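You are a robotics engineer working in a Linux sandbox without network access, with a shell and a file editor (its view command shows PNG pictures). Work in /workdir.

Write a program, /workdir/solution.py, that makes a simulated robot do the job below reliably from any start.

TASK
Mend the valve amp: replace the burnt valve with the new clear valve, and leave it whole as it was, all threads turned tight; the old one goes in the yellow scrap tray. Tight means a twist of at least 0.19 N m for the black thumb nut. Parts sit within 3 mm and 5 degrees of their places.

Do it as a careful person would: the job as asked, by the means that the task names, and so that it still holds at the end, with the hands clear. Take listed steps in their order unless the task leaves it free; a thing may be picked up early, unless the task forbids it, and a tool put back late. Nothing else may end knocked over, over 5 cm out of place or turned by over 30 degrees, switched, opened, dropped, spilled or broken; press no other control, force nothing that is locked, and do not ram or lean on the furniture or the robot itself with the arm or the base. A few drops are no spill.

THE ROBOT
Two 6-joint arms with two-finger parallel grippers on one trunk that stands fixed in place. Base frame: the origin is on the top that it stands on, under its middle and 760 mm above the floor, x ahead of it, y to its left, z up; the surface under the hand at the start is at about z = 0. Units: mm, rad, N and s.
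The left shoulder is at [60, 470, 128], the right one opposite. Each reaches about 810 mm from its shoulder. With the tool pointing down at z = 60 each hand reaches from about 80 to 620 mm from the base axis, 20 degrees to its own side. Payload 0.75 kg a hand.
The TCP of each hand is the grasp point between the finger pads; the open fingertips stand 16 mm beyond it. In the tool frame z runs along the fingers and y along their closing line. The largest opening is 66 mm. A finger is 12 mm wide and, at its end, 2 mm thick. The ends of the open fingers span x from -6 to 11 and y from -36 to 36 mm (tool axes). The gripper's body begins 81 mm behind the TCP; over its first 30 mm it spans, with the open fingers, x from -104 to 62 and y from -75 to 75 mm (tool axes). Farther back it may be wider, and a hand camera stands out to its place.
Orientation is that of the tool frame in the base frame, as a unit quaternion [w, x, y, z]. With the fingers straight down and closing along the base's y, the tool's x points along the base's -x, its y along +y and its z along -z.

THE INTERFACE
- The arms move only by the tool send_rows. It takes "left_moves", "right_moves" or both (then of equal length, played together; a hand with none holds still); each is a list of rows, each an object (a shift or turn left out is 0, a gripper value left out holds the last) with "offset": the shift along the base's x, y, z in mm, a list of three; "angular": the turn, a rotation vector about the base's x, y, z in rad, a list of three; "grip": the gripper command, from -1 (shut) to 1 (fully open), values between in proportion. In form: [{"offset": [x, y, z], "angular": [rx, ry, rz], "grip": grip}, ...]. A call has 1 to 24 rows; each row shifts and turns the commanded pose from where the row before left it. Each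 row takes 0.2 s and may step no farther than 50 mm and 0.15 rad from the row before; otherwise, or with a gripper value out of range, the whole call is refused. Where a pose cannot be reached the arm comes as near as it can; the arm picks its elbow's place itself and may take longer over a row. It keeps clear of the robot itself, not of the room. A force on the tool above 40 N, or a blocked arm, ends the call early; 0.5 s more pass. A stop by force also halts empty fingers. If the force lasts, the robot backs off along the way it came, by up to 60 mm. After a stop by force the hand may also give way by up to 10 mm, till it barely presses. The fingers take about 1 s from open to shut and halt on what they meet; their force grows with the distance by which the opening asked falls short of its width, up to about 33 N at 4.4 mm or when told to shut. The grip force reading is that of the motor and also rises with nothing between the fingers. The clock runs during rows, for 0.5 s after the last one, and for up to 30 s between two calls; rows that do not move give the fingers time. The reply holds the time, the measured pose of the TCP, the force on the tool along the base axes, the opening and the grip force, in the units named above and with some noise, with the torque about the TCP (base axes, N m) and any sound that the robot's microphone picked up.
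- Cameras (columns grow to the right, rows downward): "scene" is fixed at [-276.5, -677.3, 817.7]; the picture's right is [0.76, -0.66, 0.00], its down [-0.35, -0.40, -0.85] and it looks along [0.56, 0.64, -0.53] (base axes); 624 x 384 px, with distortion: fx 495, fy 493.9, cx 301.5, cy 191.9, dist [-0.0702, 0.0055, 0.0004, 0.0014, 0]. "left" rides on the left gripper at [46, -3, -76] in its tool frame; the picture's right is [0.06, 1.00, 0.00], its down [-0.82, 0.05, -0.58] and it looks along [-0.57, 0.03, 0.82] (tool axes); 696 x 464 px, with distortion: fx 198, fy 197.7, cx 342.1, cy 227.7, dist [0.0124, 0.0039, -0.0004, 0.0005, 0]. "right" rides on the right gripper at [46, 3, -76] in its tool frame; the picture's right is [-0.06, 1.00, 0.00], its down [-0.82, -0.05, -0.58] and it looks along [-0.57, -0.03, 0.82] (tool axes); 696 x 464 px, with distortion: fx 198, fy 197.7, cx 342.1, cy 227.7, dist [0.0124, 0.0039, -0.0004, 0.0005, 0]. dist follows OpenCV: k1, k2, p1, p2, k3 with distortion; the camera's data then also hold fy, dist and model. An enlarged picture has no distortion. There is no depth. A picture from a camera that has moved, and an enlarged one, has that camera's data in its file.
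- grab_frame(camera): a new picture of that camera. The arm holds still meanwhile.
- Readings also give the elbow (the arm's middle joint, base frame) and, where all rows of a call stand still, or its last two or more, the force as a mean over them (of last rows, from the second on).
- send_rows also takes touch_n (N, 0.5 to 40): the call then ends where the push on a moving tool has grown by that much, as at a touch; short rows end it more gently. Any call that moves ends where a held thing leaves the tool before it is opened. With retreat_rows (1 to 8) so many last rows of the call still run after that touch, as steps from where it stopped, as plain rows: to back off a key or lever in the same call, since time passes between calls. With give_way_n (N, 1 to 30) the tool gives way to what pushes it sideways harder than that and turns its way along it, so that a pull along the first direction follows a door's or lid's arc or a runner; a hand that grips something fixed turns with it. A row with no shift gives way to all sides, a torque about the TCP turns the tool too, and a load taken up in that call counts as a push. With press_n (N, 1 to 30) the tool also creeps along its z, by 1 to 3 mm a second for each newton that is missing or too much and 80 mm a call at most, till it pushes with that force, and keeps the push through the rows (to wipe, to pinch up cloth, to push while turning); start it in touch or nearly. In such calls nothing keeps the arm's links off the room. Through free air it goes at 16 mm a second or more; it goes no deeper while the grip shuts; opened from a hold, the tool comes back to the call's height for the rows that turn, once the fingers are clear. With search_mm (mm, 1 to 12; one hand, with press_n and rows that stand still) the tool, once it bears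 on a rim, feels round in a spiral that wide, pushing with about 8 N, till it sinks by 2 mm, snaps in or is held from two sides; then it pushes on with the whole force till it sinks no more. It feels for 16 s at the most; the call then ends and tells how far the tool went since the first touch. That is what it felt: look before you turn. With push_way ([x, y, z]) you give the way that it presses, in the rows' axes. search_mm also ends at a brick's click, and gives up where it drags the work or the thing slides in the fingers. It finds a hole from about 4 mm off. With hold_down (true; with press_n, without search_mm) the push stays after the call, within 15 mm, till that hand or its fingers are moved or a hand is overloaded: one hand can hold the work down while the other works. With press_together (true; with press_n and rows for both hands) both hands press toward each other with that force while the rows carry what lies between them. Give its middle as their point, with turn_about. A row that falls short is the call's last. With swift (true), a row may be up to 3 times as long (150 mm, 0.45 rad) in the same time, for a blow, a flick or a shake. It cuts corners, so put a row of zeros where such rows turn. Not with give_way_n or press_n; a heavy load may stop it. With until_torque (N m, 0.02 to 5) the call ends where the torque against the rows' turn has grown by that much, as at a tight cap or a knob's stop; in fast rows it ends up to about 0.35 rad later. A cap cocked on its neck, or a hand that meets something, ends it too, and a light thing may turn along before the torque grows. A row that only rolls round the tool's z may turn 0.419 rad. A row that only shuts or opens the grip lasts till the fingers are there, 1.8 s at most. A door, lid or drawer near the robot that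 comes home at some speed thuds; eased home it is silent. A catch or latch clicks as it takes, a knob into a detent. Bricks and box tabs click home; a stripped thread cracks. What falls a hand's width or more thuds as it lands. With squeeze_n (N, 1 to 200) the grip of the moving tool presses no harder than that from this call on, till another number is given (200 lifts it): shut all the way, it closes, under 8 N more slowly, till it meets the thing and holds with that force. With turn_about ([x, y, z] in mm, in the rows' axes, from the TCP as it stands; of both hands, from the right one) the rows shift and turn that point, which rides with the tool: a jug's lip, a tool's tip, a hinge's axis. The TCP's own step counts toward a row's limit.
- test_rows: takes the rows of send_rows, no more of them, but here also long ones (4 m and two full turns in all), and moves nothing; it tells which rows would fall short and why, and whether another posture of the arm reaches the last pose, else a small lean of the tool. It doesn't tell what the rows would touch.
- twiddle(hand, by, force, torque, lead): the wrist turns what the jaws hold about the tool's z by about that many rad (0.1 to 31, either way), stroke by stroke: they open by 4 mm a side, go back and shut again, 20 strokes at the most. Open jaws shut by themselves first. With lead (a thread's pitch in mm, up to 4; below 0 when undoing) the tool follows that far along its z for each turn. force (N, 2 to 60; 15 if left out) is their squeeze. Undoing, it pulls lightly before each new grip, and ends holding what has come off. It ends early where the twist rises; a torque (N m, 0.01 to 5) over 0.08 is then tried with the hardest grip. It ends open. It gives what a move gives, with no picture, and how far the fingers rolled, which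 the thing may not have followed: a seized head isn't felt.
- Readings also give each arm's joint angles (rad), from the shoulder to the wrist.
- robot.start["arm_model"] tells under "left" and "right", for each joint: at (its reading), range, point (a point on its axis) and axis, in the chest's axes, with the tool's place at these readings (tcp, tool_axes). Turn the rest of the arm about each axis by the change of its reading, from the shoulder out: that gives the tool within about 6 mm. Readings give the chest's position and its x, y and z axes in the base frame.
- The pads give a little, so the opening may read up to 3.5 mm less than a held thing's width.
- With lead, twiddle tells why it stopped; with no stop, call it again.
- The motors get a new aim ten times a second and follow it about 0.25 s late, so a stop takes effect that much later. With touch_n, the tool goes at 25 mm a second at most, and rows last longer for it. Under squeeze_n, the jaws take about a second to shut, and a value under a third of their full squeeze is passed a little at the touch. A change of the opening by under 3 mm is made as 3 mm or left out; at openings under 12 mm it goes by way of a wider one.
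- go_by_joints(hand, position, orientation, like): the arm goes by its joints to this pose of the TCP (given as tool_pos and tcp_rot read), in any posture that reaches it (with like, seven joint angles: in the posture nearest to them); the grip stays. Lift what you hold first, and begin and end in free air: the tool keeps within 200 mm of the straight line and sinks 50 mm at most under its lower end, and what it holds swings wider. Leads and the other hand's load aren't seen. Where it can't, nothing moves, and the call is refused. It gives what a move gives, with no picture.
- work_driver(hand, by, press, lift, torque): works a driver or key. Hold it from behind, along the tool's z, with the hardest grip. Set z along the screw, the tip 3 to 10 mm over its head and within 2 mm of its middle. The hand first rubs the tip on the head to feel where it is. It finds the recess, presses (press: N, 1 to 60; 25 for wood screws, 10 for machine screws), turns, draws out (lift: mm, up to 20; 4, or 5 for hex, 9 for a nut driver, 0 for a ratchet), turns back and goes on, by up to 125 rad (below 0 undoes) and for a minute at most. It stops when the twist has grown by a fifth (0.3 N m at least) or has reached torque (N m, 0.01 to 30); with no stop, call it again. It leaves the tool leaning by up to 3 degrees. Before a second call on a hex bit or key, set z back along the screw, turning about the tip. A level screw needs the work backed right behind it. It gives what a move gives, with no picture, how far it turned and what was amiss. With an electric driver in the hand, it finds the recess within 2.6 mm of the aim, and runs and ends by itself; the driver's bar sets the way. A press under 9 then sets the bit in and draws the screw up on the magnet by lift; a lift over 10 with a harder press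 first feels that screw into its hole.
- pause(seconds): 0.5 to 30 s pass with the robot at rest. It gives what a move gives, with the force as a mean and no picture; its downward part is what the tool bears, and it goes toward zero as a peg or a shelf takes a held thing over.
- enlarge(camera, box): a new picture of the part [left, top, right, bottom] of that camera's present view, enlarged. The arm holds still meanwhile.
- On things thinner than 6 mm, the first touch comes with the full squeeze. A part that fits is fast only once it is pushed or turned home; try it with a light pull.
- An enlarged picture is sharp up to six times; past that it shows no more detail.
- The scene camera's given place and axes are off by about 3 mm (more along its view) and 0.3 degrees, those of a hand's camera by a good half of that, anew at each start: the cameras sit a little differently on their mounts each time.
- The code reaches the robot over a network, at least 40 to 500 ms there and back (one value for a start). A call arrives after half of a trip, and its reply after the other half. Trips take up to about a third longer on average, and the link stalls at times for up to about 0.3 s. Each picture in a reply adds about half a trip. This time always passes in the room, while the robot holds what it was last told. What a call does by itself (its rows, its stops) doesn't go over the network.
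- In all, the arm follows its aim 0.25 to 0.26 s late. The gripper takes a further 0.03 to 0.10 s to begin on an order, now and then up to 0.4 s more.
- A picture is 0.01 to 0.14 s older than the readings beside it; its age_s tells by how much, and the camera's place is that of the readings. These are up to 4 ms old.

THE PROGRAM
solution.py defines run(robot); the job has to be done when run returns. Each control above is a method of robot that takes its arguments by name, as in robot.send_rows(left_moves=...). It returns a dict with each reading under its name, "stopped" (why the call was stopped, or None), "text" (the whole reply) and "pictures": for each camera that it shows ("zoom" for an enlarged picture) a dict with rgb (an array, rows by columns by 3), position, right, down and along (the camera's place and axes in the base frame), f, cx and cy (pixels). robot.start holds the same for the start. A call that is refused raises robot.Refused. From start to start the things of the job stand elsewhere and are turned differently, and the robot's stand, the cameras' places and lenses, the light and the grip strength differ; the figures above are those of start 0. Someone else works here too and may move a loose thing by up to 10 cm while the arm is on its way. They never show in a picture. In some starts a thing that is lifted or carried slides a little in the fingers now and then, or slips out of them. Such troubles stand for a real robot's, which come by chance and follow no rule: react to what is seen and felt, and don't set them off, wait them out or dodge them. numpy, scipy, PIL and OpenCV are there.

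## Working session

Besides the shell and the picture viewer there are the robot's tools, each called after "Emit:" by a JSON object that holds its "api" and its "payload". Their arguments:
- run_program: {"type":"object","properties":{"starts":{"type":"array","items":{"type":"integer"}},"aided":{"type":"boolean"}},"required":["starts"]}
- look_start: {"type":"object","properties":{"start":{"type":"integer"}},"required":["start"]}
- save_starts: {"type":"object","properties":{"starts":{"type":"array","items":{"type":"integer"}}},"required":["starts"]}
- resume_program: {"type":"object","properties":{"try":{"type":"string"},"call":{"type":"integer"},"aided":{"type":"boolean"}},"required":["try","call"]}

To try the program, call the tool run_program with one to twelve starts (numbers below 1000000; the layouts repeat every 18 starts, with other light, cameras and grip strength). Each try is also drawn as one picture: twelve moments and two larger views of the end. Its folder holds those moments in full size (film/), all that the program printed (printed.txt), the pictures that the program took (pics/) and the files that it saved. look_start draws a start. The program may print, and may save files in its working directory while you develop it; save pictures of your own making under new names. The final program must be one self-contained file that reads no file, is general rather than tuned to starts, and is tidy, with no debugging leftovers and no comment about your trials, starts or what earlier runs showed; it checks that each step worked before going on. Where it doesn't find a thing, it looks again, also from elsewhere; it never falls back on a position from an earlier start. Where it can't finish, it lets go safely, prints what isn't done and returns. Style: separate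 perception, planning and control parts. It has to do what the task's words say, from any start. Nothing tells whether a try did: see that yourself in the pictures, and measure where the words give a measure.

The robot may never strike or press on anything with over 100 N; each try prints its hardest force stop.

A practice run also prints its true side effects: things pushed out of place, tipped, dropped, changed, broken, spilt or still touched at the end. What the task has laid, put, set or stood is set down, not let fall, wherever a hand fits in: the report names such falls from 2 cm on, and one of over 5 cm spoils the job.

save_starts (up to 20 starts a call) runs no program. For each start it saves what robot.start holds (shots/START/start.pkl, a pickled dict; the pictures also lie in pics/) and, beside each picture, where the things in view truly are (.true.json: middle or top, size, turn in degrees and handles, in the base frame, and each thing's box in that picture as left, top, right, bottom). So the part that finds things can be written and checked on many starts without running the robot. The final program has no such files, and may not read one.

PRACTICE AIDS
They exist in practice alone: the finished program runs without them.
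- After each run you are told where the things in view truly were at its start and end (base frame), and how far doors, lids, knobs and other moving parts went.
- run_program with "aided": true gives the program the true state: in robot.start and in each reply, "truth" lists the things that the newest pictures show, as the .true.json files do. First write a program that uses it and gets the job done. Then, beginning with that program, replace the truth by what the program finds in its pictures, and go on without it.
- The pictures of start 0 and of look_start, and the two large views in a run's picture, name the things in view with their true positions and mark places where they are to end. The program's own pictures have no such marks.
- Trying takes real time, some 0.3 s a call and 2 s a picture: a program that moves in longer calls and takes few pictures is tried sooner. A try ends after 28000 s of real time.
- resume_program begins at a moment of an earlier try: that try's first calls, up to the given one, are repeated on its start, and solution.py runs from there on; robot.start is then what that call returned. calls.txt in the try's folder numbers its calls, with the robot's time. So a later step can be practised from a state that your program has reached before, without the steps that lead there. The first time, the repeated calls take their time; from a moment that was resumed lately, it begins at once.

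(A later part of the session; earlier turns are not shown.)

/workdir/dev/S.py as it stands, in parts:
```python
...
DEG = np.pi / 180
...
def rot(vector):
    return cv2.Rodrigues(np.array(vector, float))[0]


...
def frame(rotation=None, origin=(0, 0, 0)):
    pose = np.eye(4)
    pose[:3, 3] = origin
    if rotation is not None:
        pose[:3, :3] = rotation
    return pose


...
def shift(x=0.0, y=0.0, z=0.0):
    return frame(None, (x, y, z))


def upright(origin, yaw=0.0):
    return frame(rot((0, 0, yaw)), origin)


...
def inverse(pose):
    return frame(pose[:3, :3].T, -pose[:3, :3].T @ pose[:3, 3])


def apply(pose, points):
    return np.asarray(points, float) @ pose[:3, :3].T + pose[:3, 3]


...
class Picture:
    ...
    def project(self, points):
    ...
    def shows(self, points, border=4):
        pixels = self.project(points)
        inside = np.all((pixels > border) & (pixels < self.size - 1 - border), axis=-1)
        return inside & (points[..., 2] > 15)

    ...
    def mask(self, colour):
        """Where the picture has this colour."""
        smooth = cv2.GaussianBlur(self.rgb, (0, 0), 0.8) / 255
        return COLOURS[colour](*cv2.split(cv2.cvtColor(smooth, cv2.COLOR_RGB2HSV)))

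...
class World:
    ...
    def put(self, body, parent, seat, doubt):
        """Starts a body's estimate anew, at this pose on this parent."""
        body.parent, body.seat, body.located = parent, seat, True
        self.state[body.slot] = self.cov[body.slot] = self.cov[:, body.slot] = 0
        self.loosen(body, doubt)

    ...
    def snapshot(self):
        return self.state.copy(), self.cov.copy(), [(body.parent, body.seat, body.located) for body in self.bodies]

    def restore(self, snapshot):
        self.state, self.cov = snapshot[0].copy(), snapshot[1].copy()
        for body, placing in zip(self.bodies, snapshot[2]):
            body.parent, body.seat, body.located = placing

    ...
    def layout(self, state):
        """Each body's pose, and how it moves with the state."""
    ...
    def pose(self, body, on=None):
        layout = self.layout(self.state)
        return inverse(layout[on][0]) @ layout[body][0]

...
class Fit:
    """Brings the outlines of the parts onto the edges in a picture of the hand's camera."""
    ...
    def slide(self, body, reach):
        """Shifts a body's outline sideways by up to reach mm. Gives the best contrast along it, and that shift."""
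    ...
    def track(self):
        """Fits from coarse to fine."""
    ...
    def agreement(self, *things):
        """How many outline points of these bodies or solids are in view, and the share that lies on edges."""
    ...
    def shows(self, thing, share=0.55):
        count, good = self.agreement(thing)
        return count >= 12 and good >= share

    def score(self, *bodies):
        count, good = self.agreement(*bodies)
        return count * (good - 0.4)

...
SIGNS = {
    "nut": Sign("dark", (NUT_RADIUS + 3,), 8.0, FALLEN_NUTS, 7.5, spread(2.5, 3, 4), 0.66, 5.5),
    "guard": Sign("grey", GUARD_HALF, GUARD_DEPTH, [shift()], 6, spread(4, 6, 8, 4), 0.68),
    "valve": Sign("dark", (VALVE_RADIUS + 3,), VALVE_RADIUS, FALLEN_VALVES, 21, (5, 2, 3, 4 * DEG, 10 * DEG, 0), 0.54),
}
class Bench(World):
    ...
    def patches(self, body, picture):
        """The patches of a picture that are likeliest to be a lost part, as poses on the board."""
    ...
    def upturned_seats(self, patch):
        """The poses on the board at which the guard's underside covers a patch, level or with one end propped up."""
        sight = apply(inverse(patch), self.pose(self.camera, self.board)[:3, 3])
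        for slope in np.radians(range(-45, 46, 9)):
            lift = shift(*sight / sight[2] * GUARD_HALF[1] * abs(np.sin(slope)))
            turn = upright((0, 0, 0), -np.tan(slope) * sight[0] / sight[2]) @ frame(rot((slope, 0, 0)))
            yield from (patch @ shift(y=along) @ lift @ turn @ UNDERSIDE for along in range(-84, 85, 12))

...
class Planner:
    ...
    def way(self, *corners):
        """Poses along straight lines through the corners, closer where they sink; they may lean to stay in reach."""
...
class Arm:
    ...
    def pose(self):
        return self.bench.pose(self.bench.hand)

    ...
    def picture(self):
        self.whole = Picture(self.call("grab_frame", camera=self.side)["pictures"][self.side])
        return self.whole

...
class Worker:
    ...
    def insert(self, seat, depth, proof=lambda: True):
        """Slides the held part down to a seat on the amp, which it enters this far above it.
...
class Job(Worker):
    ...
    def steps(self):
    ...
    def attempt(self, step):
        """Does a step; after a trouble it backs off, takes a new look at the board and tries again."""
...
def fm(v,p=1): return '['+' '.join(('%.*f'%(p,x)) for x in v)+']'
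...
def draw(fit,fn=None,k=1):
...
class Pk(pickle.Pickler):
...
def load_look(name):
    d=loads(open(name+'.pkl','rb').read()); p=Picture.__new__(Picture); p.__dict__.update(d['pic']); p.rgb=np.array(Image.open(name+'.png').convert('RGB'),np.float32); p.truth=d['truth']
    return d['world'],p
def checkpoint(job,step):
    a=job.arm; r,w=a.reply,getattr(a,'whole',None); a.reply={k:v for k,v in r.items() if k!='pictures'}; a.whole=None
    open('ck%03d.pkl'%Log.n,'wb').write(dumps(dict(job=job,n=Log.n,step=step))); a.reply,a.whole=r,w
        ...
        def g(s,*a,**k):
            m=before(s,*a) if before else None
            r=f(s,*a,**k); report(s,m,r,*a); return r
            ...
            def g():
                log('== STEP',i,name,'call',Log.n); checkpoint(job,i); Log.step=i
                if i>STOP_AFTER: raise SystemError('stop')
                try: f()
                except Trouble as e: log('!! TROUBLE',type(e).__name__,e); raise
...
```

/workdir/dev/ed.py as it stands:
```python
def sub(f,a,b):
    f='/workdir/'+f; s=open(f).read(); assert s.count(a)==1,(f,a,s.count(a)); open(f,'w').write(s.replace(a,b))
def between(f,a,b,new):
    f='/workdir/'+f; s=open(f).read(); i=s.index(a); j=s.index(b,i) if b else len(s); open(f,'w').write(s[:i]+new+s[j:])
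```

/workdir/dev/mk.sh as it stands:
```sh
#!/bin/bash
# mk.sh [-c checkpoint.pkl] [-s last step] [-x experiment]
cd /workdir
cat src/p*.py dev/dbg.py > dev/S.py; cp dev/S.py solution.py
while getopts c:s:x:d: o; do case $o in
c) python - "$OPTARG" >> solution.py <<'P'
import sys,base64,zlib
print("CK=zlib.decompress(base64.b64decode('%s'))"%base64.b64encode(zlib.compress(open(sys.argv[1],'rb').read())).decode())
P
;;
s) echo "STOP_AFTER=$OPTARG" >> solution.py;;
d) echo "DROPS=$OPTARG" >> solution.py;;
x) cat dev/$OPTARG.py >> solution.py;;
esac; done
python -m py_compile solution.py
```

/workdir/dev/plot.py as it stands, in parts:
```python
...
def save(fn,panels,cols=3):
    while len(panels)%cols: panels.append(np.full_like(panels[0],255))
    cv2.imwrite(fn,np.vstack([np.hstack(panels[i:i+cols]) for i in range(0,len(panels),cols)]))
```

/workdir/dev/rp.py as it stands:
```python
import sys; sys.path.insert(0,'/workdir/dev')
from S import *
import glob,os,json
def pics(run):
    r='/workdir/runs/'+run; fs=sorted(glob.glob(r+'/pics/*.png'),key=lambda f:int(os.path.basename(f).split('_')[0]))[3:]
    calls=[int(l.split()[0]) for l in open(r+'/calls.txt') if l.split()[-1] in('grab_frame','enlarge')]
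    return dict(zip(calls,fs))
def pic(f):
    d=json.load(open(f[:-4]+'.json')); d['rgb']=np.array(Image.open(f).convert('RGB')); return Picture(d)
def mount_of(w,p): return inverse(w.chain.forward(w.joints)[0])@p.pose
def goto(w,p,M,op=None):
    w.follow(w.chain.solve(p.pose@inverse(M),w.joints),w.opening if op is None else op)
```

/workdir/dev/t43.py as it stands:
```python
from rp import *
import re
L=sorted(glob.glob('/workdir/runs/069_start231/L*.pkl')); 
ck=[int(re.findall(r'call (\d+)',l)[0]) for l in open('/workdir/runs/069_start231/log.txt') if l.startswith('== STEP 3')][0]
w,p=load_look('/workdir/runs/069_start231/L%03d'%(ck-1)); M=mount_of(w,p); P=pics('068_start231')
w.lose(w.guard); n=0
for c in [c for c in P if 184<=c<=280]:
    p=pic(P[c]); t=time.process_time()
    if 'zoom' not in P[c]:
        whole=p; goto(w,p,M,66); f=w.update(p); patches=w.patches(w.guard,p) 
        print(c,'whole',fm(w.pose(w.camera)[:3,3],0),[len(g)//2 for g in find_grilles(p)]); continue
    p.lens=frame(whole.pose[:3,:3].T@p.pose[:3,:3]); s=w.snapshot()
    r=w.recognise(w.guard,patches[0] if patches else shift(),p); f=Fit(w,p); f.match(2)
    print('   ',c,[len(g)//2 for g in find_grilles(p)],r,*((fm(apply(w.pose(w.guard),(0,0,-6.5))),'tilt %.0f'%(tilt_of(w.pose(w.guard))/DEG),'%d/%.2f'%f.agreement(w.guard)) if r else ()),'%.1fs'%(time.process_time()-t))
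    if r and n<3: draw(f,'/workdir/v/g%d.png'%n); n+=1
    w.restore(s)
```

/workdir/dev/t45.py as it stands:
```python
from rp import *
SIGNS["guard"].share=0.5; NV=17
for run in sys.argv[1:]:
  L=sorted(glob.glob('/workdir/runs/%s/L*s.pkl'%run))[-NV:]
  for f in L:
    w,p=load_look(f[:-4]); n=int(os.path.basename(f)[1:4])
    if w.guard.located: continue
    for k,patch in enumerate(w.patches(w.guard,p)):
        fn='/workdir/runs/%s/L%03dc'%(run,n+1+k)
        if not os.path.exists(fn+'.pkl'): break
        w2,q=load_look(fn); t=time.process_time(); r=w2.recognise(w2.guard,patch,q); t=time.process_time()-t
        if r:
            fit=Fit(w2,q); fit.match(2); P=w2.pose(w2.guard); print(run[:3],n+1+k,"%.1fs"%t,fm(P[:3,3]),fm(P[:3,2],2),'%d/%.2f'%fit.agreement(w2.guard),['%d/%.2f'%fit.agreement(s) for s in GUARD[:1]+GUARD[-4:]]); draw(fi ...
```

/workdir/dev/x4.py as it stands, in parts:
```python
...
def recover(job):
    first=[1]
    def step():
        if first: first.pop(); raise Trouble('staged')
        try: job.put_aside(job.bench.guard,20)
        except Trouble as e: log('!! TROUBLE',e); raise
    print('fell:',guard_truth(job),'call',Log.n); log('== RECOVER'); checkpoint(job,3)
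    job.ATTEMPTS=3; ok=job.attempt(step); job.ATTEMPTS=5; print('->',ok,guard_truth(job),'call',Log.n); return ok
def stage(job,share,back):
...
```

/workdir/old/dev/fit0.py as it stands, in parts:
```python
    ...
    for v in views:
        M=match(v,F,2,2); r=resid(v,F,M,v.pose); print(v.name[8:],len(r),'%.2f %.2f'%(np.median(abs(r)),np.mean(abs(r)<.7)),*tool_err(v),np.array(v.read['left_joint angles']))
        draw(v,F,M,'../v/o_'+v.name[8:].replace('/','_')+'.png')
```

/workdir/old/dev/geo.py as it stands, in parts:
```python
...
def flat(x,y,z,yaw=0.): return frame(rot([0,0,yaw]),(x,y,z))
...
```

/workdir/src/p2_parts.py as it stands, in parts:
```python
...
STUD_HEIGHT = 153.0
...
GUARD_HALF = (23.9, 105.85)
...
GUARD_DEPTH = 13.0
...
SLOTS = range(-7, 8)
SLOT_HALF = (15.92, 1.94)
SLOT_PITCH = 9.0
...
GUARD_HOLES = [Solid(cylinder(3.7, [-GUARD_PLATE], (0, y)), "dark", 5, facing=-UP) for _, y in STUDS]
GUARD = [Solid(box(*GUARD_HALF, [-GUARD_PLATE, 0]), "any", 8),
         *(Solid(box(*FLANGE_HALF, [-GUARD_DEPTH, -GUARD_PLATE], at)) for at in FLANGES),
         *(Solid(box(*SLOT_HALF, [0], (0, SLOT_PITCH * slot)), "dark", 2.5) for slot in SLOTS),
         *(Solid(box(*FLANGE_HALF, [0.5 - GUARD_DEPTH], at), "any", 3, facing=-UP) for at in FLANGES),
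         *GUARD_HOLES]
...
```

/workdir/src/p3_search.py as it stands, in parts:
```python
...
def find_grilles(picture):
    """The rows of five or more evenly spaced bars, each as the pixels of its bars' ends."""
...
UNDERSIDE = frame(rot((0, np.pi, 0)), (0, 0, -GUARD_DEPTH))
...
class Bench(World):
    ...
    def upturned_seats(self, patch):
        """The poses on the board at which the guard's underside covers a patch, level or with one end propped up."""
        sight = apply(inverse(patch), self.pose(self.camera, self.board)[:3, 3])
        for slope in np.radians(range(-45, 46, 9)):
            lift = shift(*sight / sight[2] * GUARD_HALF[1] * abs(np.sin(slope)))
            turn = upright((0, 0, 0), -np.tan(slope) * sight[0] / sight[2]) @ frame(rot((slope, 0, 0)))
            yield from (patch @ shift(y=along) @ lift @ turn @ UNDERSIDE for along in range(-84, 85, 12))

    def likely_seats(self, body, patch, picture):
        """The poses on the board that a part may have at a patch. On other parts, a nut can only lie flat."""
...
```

View /workdir/v/m.png

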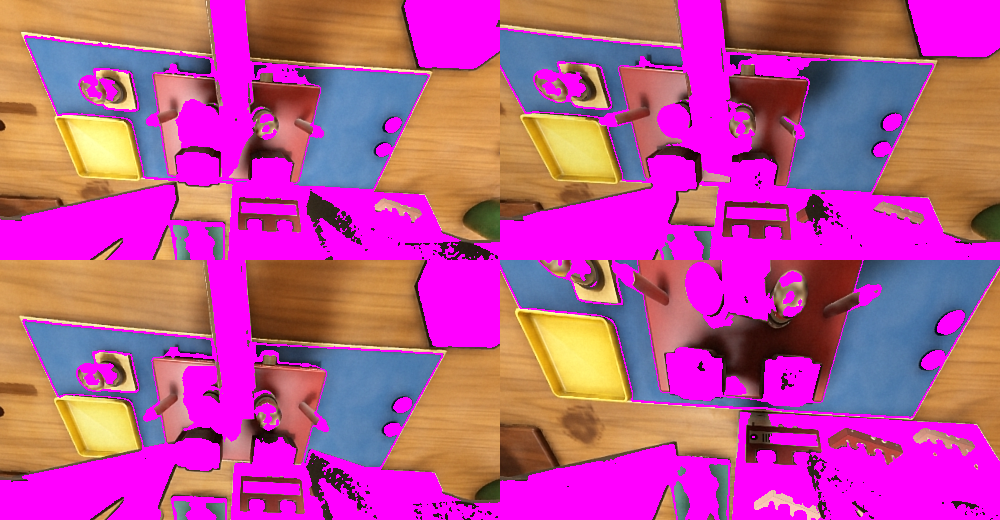

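```bash
cd /workdir && python - <<'E'
import sys; sys.path.insert(0,'dev')
from ed import *
f='src/p3_search.py'
sub(f,'''            lift = shift(*sight / sight[2] * GUARD_HALF[1] * abs(np.sin(slope)))
''','''            height = GUARD_HALF[1] * abs(np.sin(slope)) + 5 - patch[2, 3] if slope else 0
            lift = shift(*sight / sight[2] * height)
''')
E
bash dev/mk.sh; for r in 073 079; do OMP_NUM_THREADS=1 OPENBLAS_NUM_THREADS=1 timeout 550 python dev/t45.py ${r}_start231 > v/o$r.txt 2>&1 & done; wait; cat v/o073.txt v/o079.txt | cut -c1-150
```

```text
079 569 0.6s [297.3 385.3 21.8] [-0.02 0.00 1.00] 288/1.00 ['99/1.00', '0/0.00', '0/0.00', '0/0.00', '0/0.00']
079 616 1.1s [120.3 199.5 34.9] [-0.31 -0.01 0.95] 178/1.00 ['69/1.00', '0/0.00', '0/0.00', '0/0.00', '0/0.00']
079 665 0.8s [336.0 362.5 25.7] [-0.01 -0.01 1.00] 215/0.92 ['94/0.83', '0/0.00', '0/0.00', '0/0.00', '0/0.00']
```

```bash
cd /workdir && cat > dev/t50.py <<'E'
from rp import *
def true_seat(w,p):
    t=[t for t in p.truth if 'guard' in t['name']][0]; return t
cases=[('079',719,2),('073',303,1),('073',313,2),('073',320,1),('073',327,2),('073',355,0),('073',355,2)]
ims=[]
for r,n,k in cases:
    w,p=load_look('/workdir/runs/%s_start231/L%ds'%(r,n)); patch=w.patches(w.guard,p)[k]
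    w,q=load_look('/workdir/runs/%s_start231/L%dc'%(r,n+1+k)); g=w.guard; s0=w.snapshot(); sg=SIGNS['guard']; rated=[]
    for seat in w.upturned_seats(patch):
        w.put(g,w.board,seat,sg.doubt); c,way=Fit(w,q).slide(g,6); rated.append((c,shift(*way@w.pose(w.board)[:3,:3])@g.seat))
    rated.sort(key=lambda x:-x[0]); res=[]
    for i,(c,s) in enumerate(rated[:40]):
        w.restore(s0); w.put(g,w.board,s,sg.doubt); f=Fit(w,q).track(); P=w.layout(f.state)[g][0]
        res.append((f.score(g),i,c,f.agreement(g),f.agreement(GUARD[0])[1],f.agreement(*GUARD_HOLES)[1],P,draw(f)))
    res.sort(key=lambda x:-x[0]); ims.append(res[0][-1])
    print(r,n,'top c %.2f'%rated[0][0],'good ranks',sorted(x[1] for x in res if x[5]>0.6 and x[4]>0.65))
    for x in res[:2]: print('   %.0f rank %d c %.2f'%x[:3],'%d/%.2f'%x[3],'%.2f %.2f'%x[4:6],fm(x[6][:3,3],0),fm(x[6][:3,2],2))
Image.fromarray(np.vstack([np.hstack(ims[1:3]),np.hstack(ims[4:6])])).save('/workdir/v/m.png')
E
python dev/t50.py
```

```text
079 719 top c 0.31 good ranks []
   52 rank 7 c 0.28 108/0.88 0.90 0.00 [178 245 17] [0.28 -0.04 -0.96]
   49 rank 1 c 0.30 103/0.87 0.65 0.00 [115 242 26] [0.29 0.17 -0.94]
073 303 top c 0.20 good ranks []
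   27 rank 17 c 0.12 107/0.65 0.65 0.00 [131 175 83] [-0.28 0.64 -0.72]
   25 rank 1 c 0.20 86/0.69 0.69 0.00 [164 166 84] [-0.42 0.56 -0.71]
073 313 top c 0.17 good ranks []
   -7 rank 14 c 0.16 60/0.28 0.20 0.00 [202 140 21] [-0.17 0.01 -0.99]
   -9 rank 29 c 0.15 68/0.26 0.00 0.00 [142 140 37] [-0.31 0.01 -0.95]
073 320 top c 0.21 good ranks []
   18 rank 20 c 0.19 73/0.64 0.47 0.00 [134 132 21] [0.05 -0.03 -1.00]
   16 rank 5 c 0.19 72/0.62 0.40 0.00 [137 132 21] [0.04 -0.03 -1.00]
073 327 top c 0.16 good ranks []
   -7 rank 4 c 0.16 86/0.31 0.50 0.00 [95 133 37] [-0.29 0.01 -0.96]
   -8 rank 18 c 0.15 90/0.31 0.00 0.00 [133 133 21] [-0.18 -0.01 -0.98]
073 355 top c 0.29 good ranks []
   47 rank 29 c 0.24 251/0.59 0.68 0.00 [157 137 41] [0.29 0.05 -0.96]
   43 rank 38 c 0.23 319/0.54 0.68 0.25 [160 138 63] [0.42 0.26 -0.87]
073 355 top c 0.16 good ranks []
   -4 rank 29 c 0.13 27/0.26 0.33 0.00 [293 109 38] [0.34 -0.08 -0.94]
   -4 rank 3 c 0.15 30/0.27 0.12 0.50 [291 106 54] [0.45 -0.11 -0.88]
```

View /workdir/v/m.png

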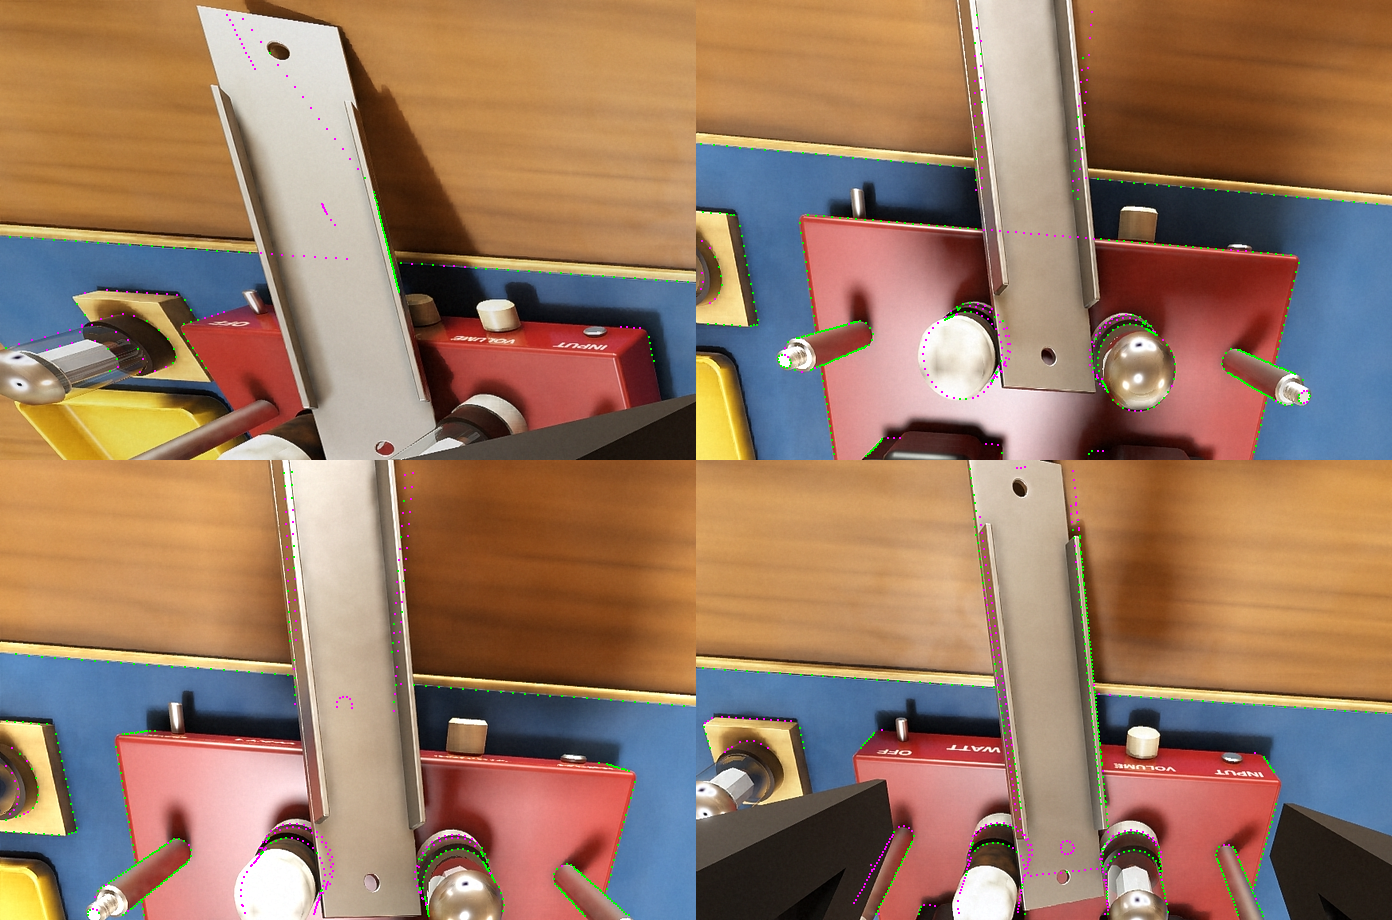

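```bash
cd /workdir && python - <<'E'
import sys; sys.path.insert(0,'dev')
from ed import *
f='src/p3_search.py'
between(f,'    def upturned_seats','    def recognise','''    def likely_seats(self, body, patch, picture):
        """The poses on the board that a part may have at a patch. On other parts, a nut can only lie flat."""
        sign = SIGNS[body.kind]
        seats = [patch @ pose for pose in sign.poses]
        if body is self.guard:
            view = self.pose(self.camera, self.board) @ picture.lens
            slotted, upturned = ([seat for seat in poses(picture, view) if -30 < seat[2, 3] < STUD_HEIGHT + 40]
                                 for poses in (slotted_poses, underside_poses))
            return seats + (slotted or upturned)
        return seats[:1] if body.kind == "nut" and patch[2, 3] > sign.height + 5 else seats

''')
between(f,'def guard_poses','class Sign','''def slotted_poses(picture, view):
    """The poses at which some of the guard's slots look like a row of bars in a picture taken from this pose."""
    lens = np.array([[picture.focal[0], 0, picture.centre[0]], [0, picture.focal[1], picture.centre[1]], [0, 0, 1]])
    for pixels in find_grilles(picture):
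        count = len(pixels) // 2
        ends = np.array([(side * SLOT_HALF[0], slot * SLOT_PITCH, 0) for slot in range(count) for side in (-1, 1)])
        for turn, origin in zip(*cv2.solvePnPGeneric(ends, pixels, lens, picture.dist, flags=cv2.SOLVEPNP_IPPE)[1:3]):
            pose = frame(rot(turn), origin.ravel())
            if pose[:3, 2] @ pose[:3, 3] > 0:
                pose = pose @ frame(rot((0, np.pi, 0)))
            yield from (view @ pose @ shift(y=-slot * SLOT_PITCH) for slot in SLOTS if slot + count - 1 in SLOTS)


def underside_poses(picture, view):
    """The poses at which a level end of the upturned guard looks like the edge of something grey in a close-up."""
    lines = cv2.createLineSegmentDetector().detect(picture.rgb.min(-1).astype(np.uint8))[0]
    grey, slopes = picture.mask("grey"), [frame(rot((slope * DEG, 0, 0))) for slope in range(-54, 55, 6)]
    for pixels in np.reshape([] if lines is None else lines, (-1, 2, 2)):
        rays = np.c_[(pixels - picture.centre) / picture.focal, (1, 1)] @ view[:3, :3].T
        rays /= abs(rays[:, 2:])
        corners = view[:3, 3] + rays * (2 * GUARD_HALF[0] - 1) / norm(rays[1] - rays[0])
        for x, y, _ in corners - corners[::-1]:
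            end = upright(corners.mean(0), np.arctan2(y, x))
            inside = apply(inverse(view) @ end, [(-12, 14, 0), (12, 14, 0), (0, 40, 0)])
            if -40 < end[2, 3] < STUD_HEIGHT + 20 and picture.shows(inside).all():
                columns, rows = picture.project(inside).astype(int).T
                if grey[rows, columns].all():
                    yield from (end @ slope @ shift(0, GUARD_HALF[1], GUARD_DEPTH) @ UNDERSIDE for slope in slopes)


''')
E
bash dev/mk.sh; for r in 073 075 079; do OMP_NUM_THREADS=1 OPENBLAS_NUM_THREADS=1 timeout 550 python dev/t45.py ${r}_start231 > v/o$r.txt 2>&1 & done; wait; cat v/o073.txt v/o075.txt v/o079.txt | cut -c1-150
```

```text
075 283 0.9s [256.5 316.2 14.6] [0.01 -0.06 -1.00] 92/0.85 ['28/0.86', '10/0.30', '42/1.00', '12/0.75', '0/0.00']
075 315 2.9s [257.9 318.1 8.5] [0.01 -0.01 -1.00] 206/0.91 ['38/1.00', '78/0.99', '78/0.77', '12/1.00', '0/0.00']
075 322 2.9s [258.8 318.5 -9.2] [0.24 -0.11 -0.96] 219/0.74 ['68/0.97', '69/0.43', '70/0.80', '12/0.92', '0/0.00']
075 323 3.2s [257.4 318.5 9.6] [-0.02 0.01 -1.00] 114/0.86 ['45/1.00', '28/0.86', '29/0.59', '12/1.00', '0/0.00']
075 344 3.7s [257.4 318.0 9.7] [0.01 -0.01 -1.00] 229/0.86 ['57/1.00', '74/0.55', '74/1.00', '12/1.00', '12/1.00']
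075 347 1.1s [257.7 317.9 11.2] [0.02 -0.02 -1.00] 175/0.88 ['32/1.00', '65/0.68', '66/1.00', '12/1.00', '0/0.00']
075 379 1.4s [256.4 315.8 14.2] [0.01 -0.01 -1.00] 94/0.93 ['27/0.89', '7/0.43', '48/1.00', '12/1.00', '0/0.00']
079 569 0.7s [297.3 385.3 21.8] [-0.02 0.00 1.00] 288/1.00 ['99/1.00', '0/0.00', '0/0.00', '0/0.00', '0/0.00']
079 616 1.2s [120.3 199.5 34.9] [-0.31 -0.01 0.95] 178/1.00 ['69/1.00', '0/0.00', '0/0.00', '0/0.00', '0/0.00']
079 665 0.7s [336.0 362.5 25.7] [-0.01 -0.01 1.00] 215/0.92 ['94/0.83', '0/0.00', '0/0.00', '0/0.00', '0/0.00']
079 720 2.0s [116.4 237.9 34.1] [0.29 0.02 -0.96] 104/1.00 ['46/1.00', '24/1.00', '22/1.00', '12/1.00', '0/0.00']
079 722 1.0s [117.9 239.4 30.4] [0.34 0.04 -0.94] 134/0.93 ['52/0.81', '36/1.00', '34/1.00', '12/1.00', '0/0.00']
```

```bash
cd /workdir && sed -i 's/for seat in w.upturned_seats(patch):/for seat in w.likely_seats(g,patch,q):/; s/rated\[:40\]/rated[:20]/' dev/t50.py && python dev/t50.py
```

```text
079 719 top c 0.35 good ranks [0, 1]
   69 rank 1 c 0.31 137/0.91 0.75 1.00 [118 239 30] [0.34 0.04 -0.94]
   48 rank 3 c 0.28 145/0.73 0.56 1.00 [122 242 24] [0.43 0.09 -0.90]
073 303 top c 0.17 good ranks []
   -5 rank 19 c 0.12 30/0.23 0.06 0.00 [220 96 101] [-0.63 -0.20 -0.75]
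   -7 rank 0 c 0.17 165/0.36 0.39 0.08 [175 187 106] [0.09 -0.07 -0.99]
073 313 top c 0.20 good ranks []
   4 rank 2 c 0.18 310/0.41 0.29 0.00 [203 202 96] [0.14 -0.74 -0.66]
   -8 rank 0 c 0.20 277/0.37 0.18 0.25 [203 190 89] [0.22 -0.80 -0.56]
073 320 top c 0.21 good ranks []
   28 rank 18 c 0.18 411/0.47 0.68 0.00 [198 151 174] [-0.82 -0.07 -0.57]
   21 rank 13 c 0.18 397/0.45 0.64 0.00 [197 151 167] [-0.81 -0.06 -0.59]
073 327 top c 0.16 good ranks []
   -22 rank 0 c 0.16 98/0.17 0.24 0.00 [218 88 26] [-0.04 0.62 -0.78]
   -25 rank 1 c 0.13 95/0.14 0.21 0.00 [216 96 17] [-0.07 0.71 -0.70]
073 355 top c 0.19 good ranks []
   40 rank 1 c 0.19 170/0.64 0.64 0.00 [189 214 13] [-0.02 0.31 -0.95]
   39 rank 8 c 0.16 163/0.64 0.63 0.00 [191 216 2] [-0.02 0.23 -0.97]
073 355 top c 0.22 good ranks []
   48 rank 10 c 0.19 155/0.71 0.77 0.00 [187 214 16] [-0.01 0.31 -0.95]
   17 rank 7 c 0.19 49/0.76 0.76 0.00 [363 272 94] [-0.40 -0.61 -0.68]
```

View /workdir/v/m.png

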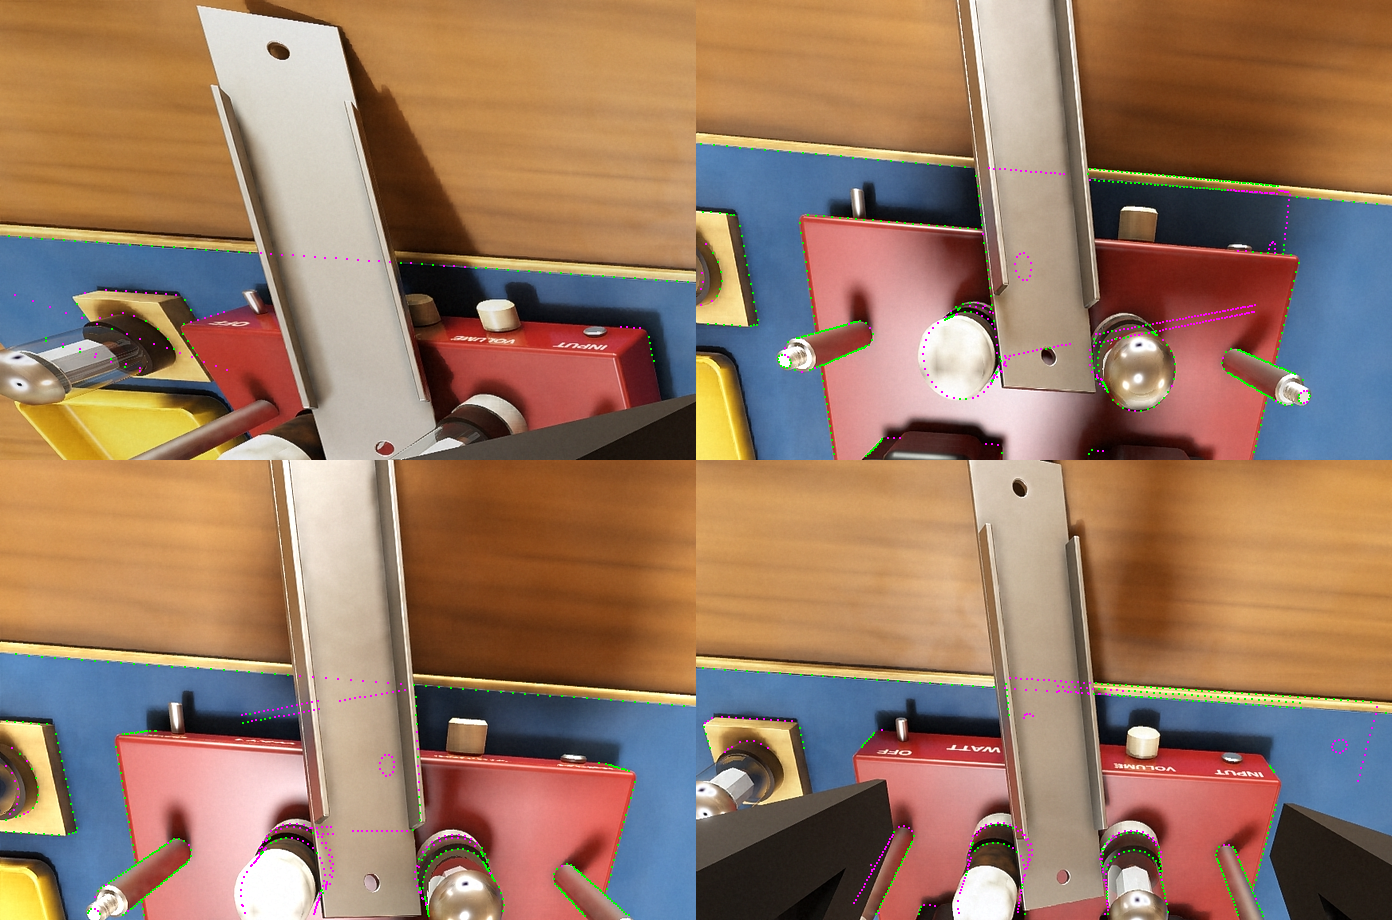

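```bash
cd /workdir && cat > dev/t51.py <<'E'
from rp import *
for n,near in((305,(268,17)),(316,(351,389)),(330,(372,455)),(356,(366,445))):
    w,q=load_look('/workdir/runs/073_start231/L%dc'%n); view=w.pose(w.camera,w.board)@q.lens
    for name,img in(('min',q.rgb.min(-1)),('mean',q.rgb.mean(-1))):
      for px in cv2.createLineSegmentDetector().detect(img.astype(np.uint8))[0].reshape(-1,2,2):
        if norm(px.mean(0)-near)<30 and norm(px[0]-px[1])>25:
            rays=np.c_[(px-q.centre)/q.focal,(1,1)]@view[:3,:3].T; rays/=abs(rays[:,2:]); c=view[:3,3]+rays*46.8/norm(rays[1]-rays[0])
            print(n,name,fm(px.ravel(),0),fm(c.ravel(),0))
    print(len(list(slotted_poses(q,view))),[fm(x[:3,3],0) for x in list(underside_poses(q,view))[9::19]])
E
python dev/t51.py
```

```text
305 min [336 26 197 5] [-196 59 82 -200 12 82]
305 min [265 1 329 22] [-219 -262 -268 -208 -217 -268]
305 mean [336 27 198 5] [-196 57 80 -200 10 80]
0 ['[-92 28 82]', '[-195 -110 4]', '[-83 -67 19]', '[-105 146 138]', '[6 -18 1]']
316 min [397 394 307 388] [-4 24 47 -4 -23 47]
316 min [309 385 398 391] [-4 -22 41 -4 25 41]
316 mean [397 394 307 388] [-4 24 47 -4 -23 47]
316 mean [309 386 398 391] [-4 -22 41 -4 25 41]
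0 ['[-110 1 47]', '[-77 83 159]', '[-110 2 41]']
330 min [382 456 419 455] [132 13 -403 129 60 -403]
330 min [386 457 323 458] [45 11 -99 48 -36 -99]
330 min [326 456 381 455] [65 -39 -162 62 8 -162]
330 mean [384 457 323 458] [47 10 -108 51 -36 -108]
330 mean [336 456 366 455] [192 -55 -593 189 -9 -593]
0 ['[-50 -95 87]']
356 min [329 450 407 435] [15 -21 63 2 24 63]
356 mean [329 450 407 435] [15 -21 63 1 24 63]
0 ['[-47 83 100]', '[-56 -197 86]', '[-93 -29 63]', '[-74 60 -31]', '[-45 -194 52]', '[104 173 -25]', '[-13 81 50]', '[-78 187 135]', '[15 83 136]', '[-108 -186 115]', '[-4 -250 10]', '[-77 190 132]', '[-3 -224 -29]']
```

```bash
cd /workdir && python - <<'E'
import sys; sys.path.insert(0,'dev')
from ed import *
f='src/p3_search.py'
sub(f,'''            slotted, upturned = ([seat for seat in poses(picture, view) if -30 < seat[2, 3] < STUD_HEIGHT + 40]
                                 for poses in (slotted_poses, underside_poses))
            return seats + (slotted or upturned)
''','''            for poses in (slotted_poses(picture, view), underside_poses(picture, view)):
                resting = [pose for pose in poses if -30 < pose[2, 3] - GUARD_HALF[1] * abs(pose[2, 1]) < STUD_HEIGHT]
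                if resting:
                    return seats + resting
''')
E
cat > dev/x6.py <<'E'
def EXPERIMENT(job):
    arm,b=job.arm,job.bench
    for name,step in job.steps()[:4]:
        if not job.attempt(step): print('not done',name); return
    rng=np.random.default_rng(int(abs(arm.pose[0,3])*1000))
    for k in range(7):
        share,back=round(rng.uniform(0,1),2),int(rng.integers(2))
        checkpoint(job,3); print('stage',share,back,end=' ')
        try: stage(job,share,back)
        except Trouble as e: print('real',e)
        if not recover(job): return
E
bash dev/mk.sh -x x4 -x x6; for r in 075 079; do OMP_NUM_THREADS=1 OPENBLAS_NUM_THREADS=1 timeout 550 python dev/t45.py ${r}_start231 > v/o$r.txt 2>&1 & done; wait; cat v/o075.txt v/o079.txt | cut -c1-70; python dev/t43.py | grep -c True
```

```text
075 283 0.9s [256.5 316.2 14.6] [0.01 -0.06 -1.00] 92/0.85 ['28/0.86',
075 315 2.8s [257.9 318.1 8.5] [0.01 -0.01 -1.00] 206/0.91 ['38/1.00',
075 323 3.0s [257.4 318.5 9.6] [-0.02 0.01 -1.00] 114/0.86 ['45/1.00',
075 344 3.3s [257.4 318.0 9.7] [0.01 -0.01 -1.00] 229/0.86 ['57/1.00',
075 347 1.1s [257.7 317.9 11.2] [0.02 -0.02 -1.00] 175/0.88 ['32/1.00'
075 367 0.6s [257.1 319.0 15.8] [0.07 0.01 -1.00] 140/0.76 ['58/0.83',
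075 379 1.3s [256.4 315.8 14.2] [0.01 -0.01 -1.00] 94/0.93 ['27/0.89',
079 569 0.4s [297.3 385.3 21.8] [-0.02 0.00 1.00] 288/1.00 ['99/1.00',
079 616 1.0s [120.3 199.5 34.9] [-0.31 -0.01 0.95] 178/1.00 ['69/1.00'
079 665 0.7s [336.0 362.5 25.7] [-0.01 -0.01 1.00] 215/0.92 ['94/0.83'
079 720 1.7s [116.4 237.9 34.1] [0.29 0.02 -0.96] 104/1.00 ['46/1.00',
079 722 0.9s [117.9 239.4 30.4] [0.34 0.04 -0.94] 134/0.93 ['52/0.81',
16
```

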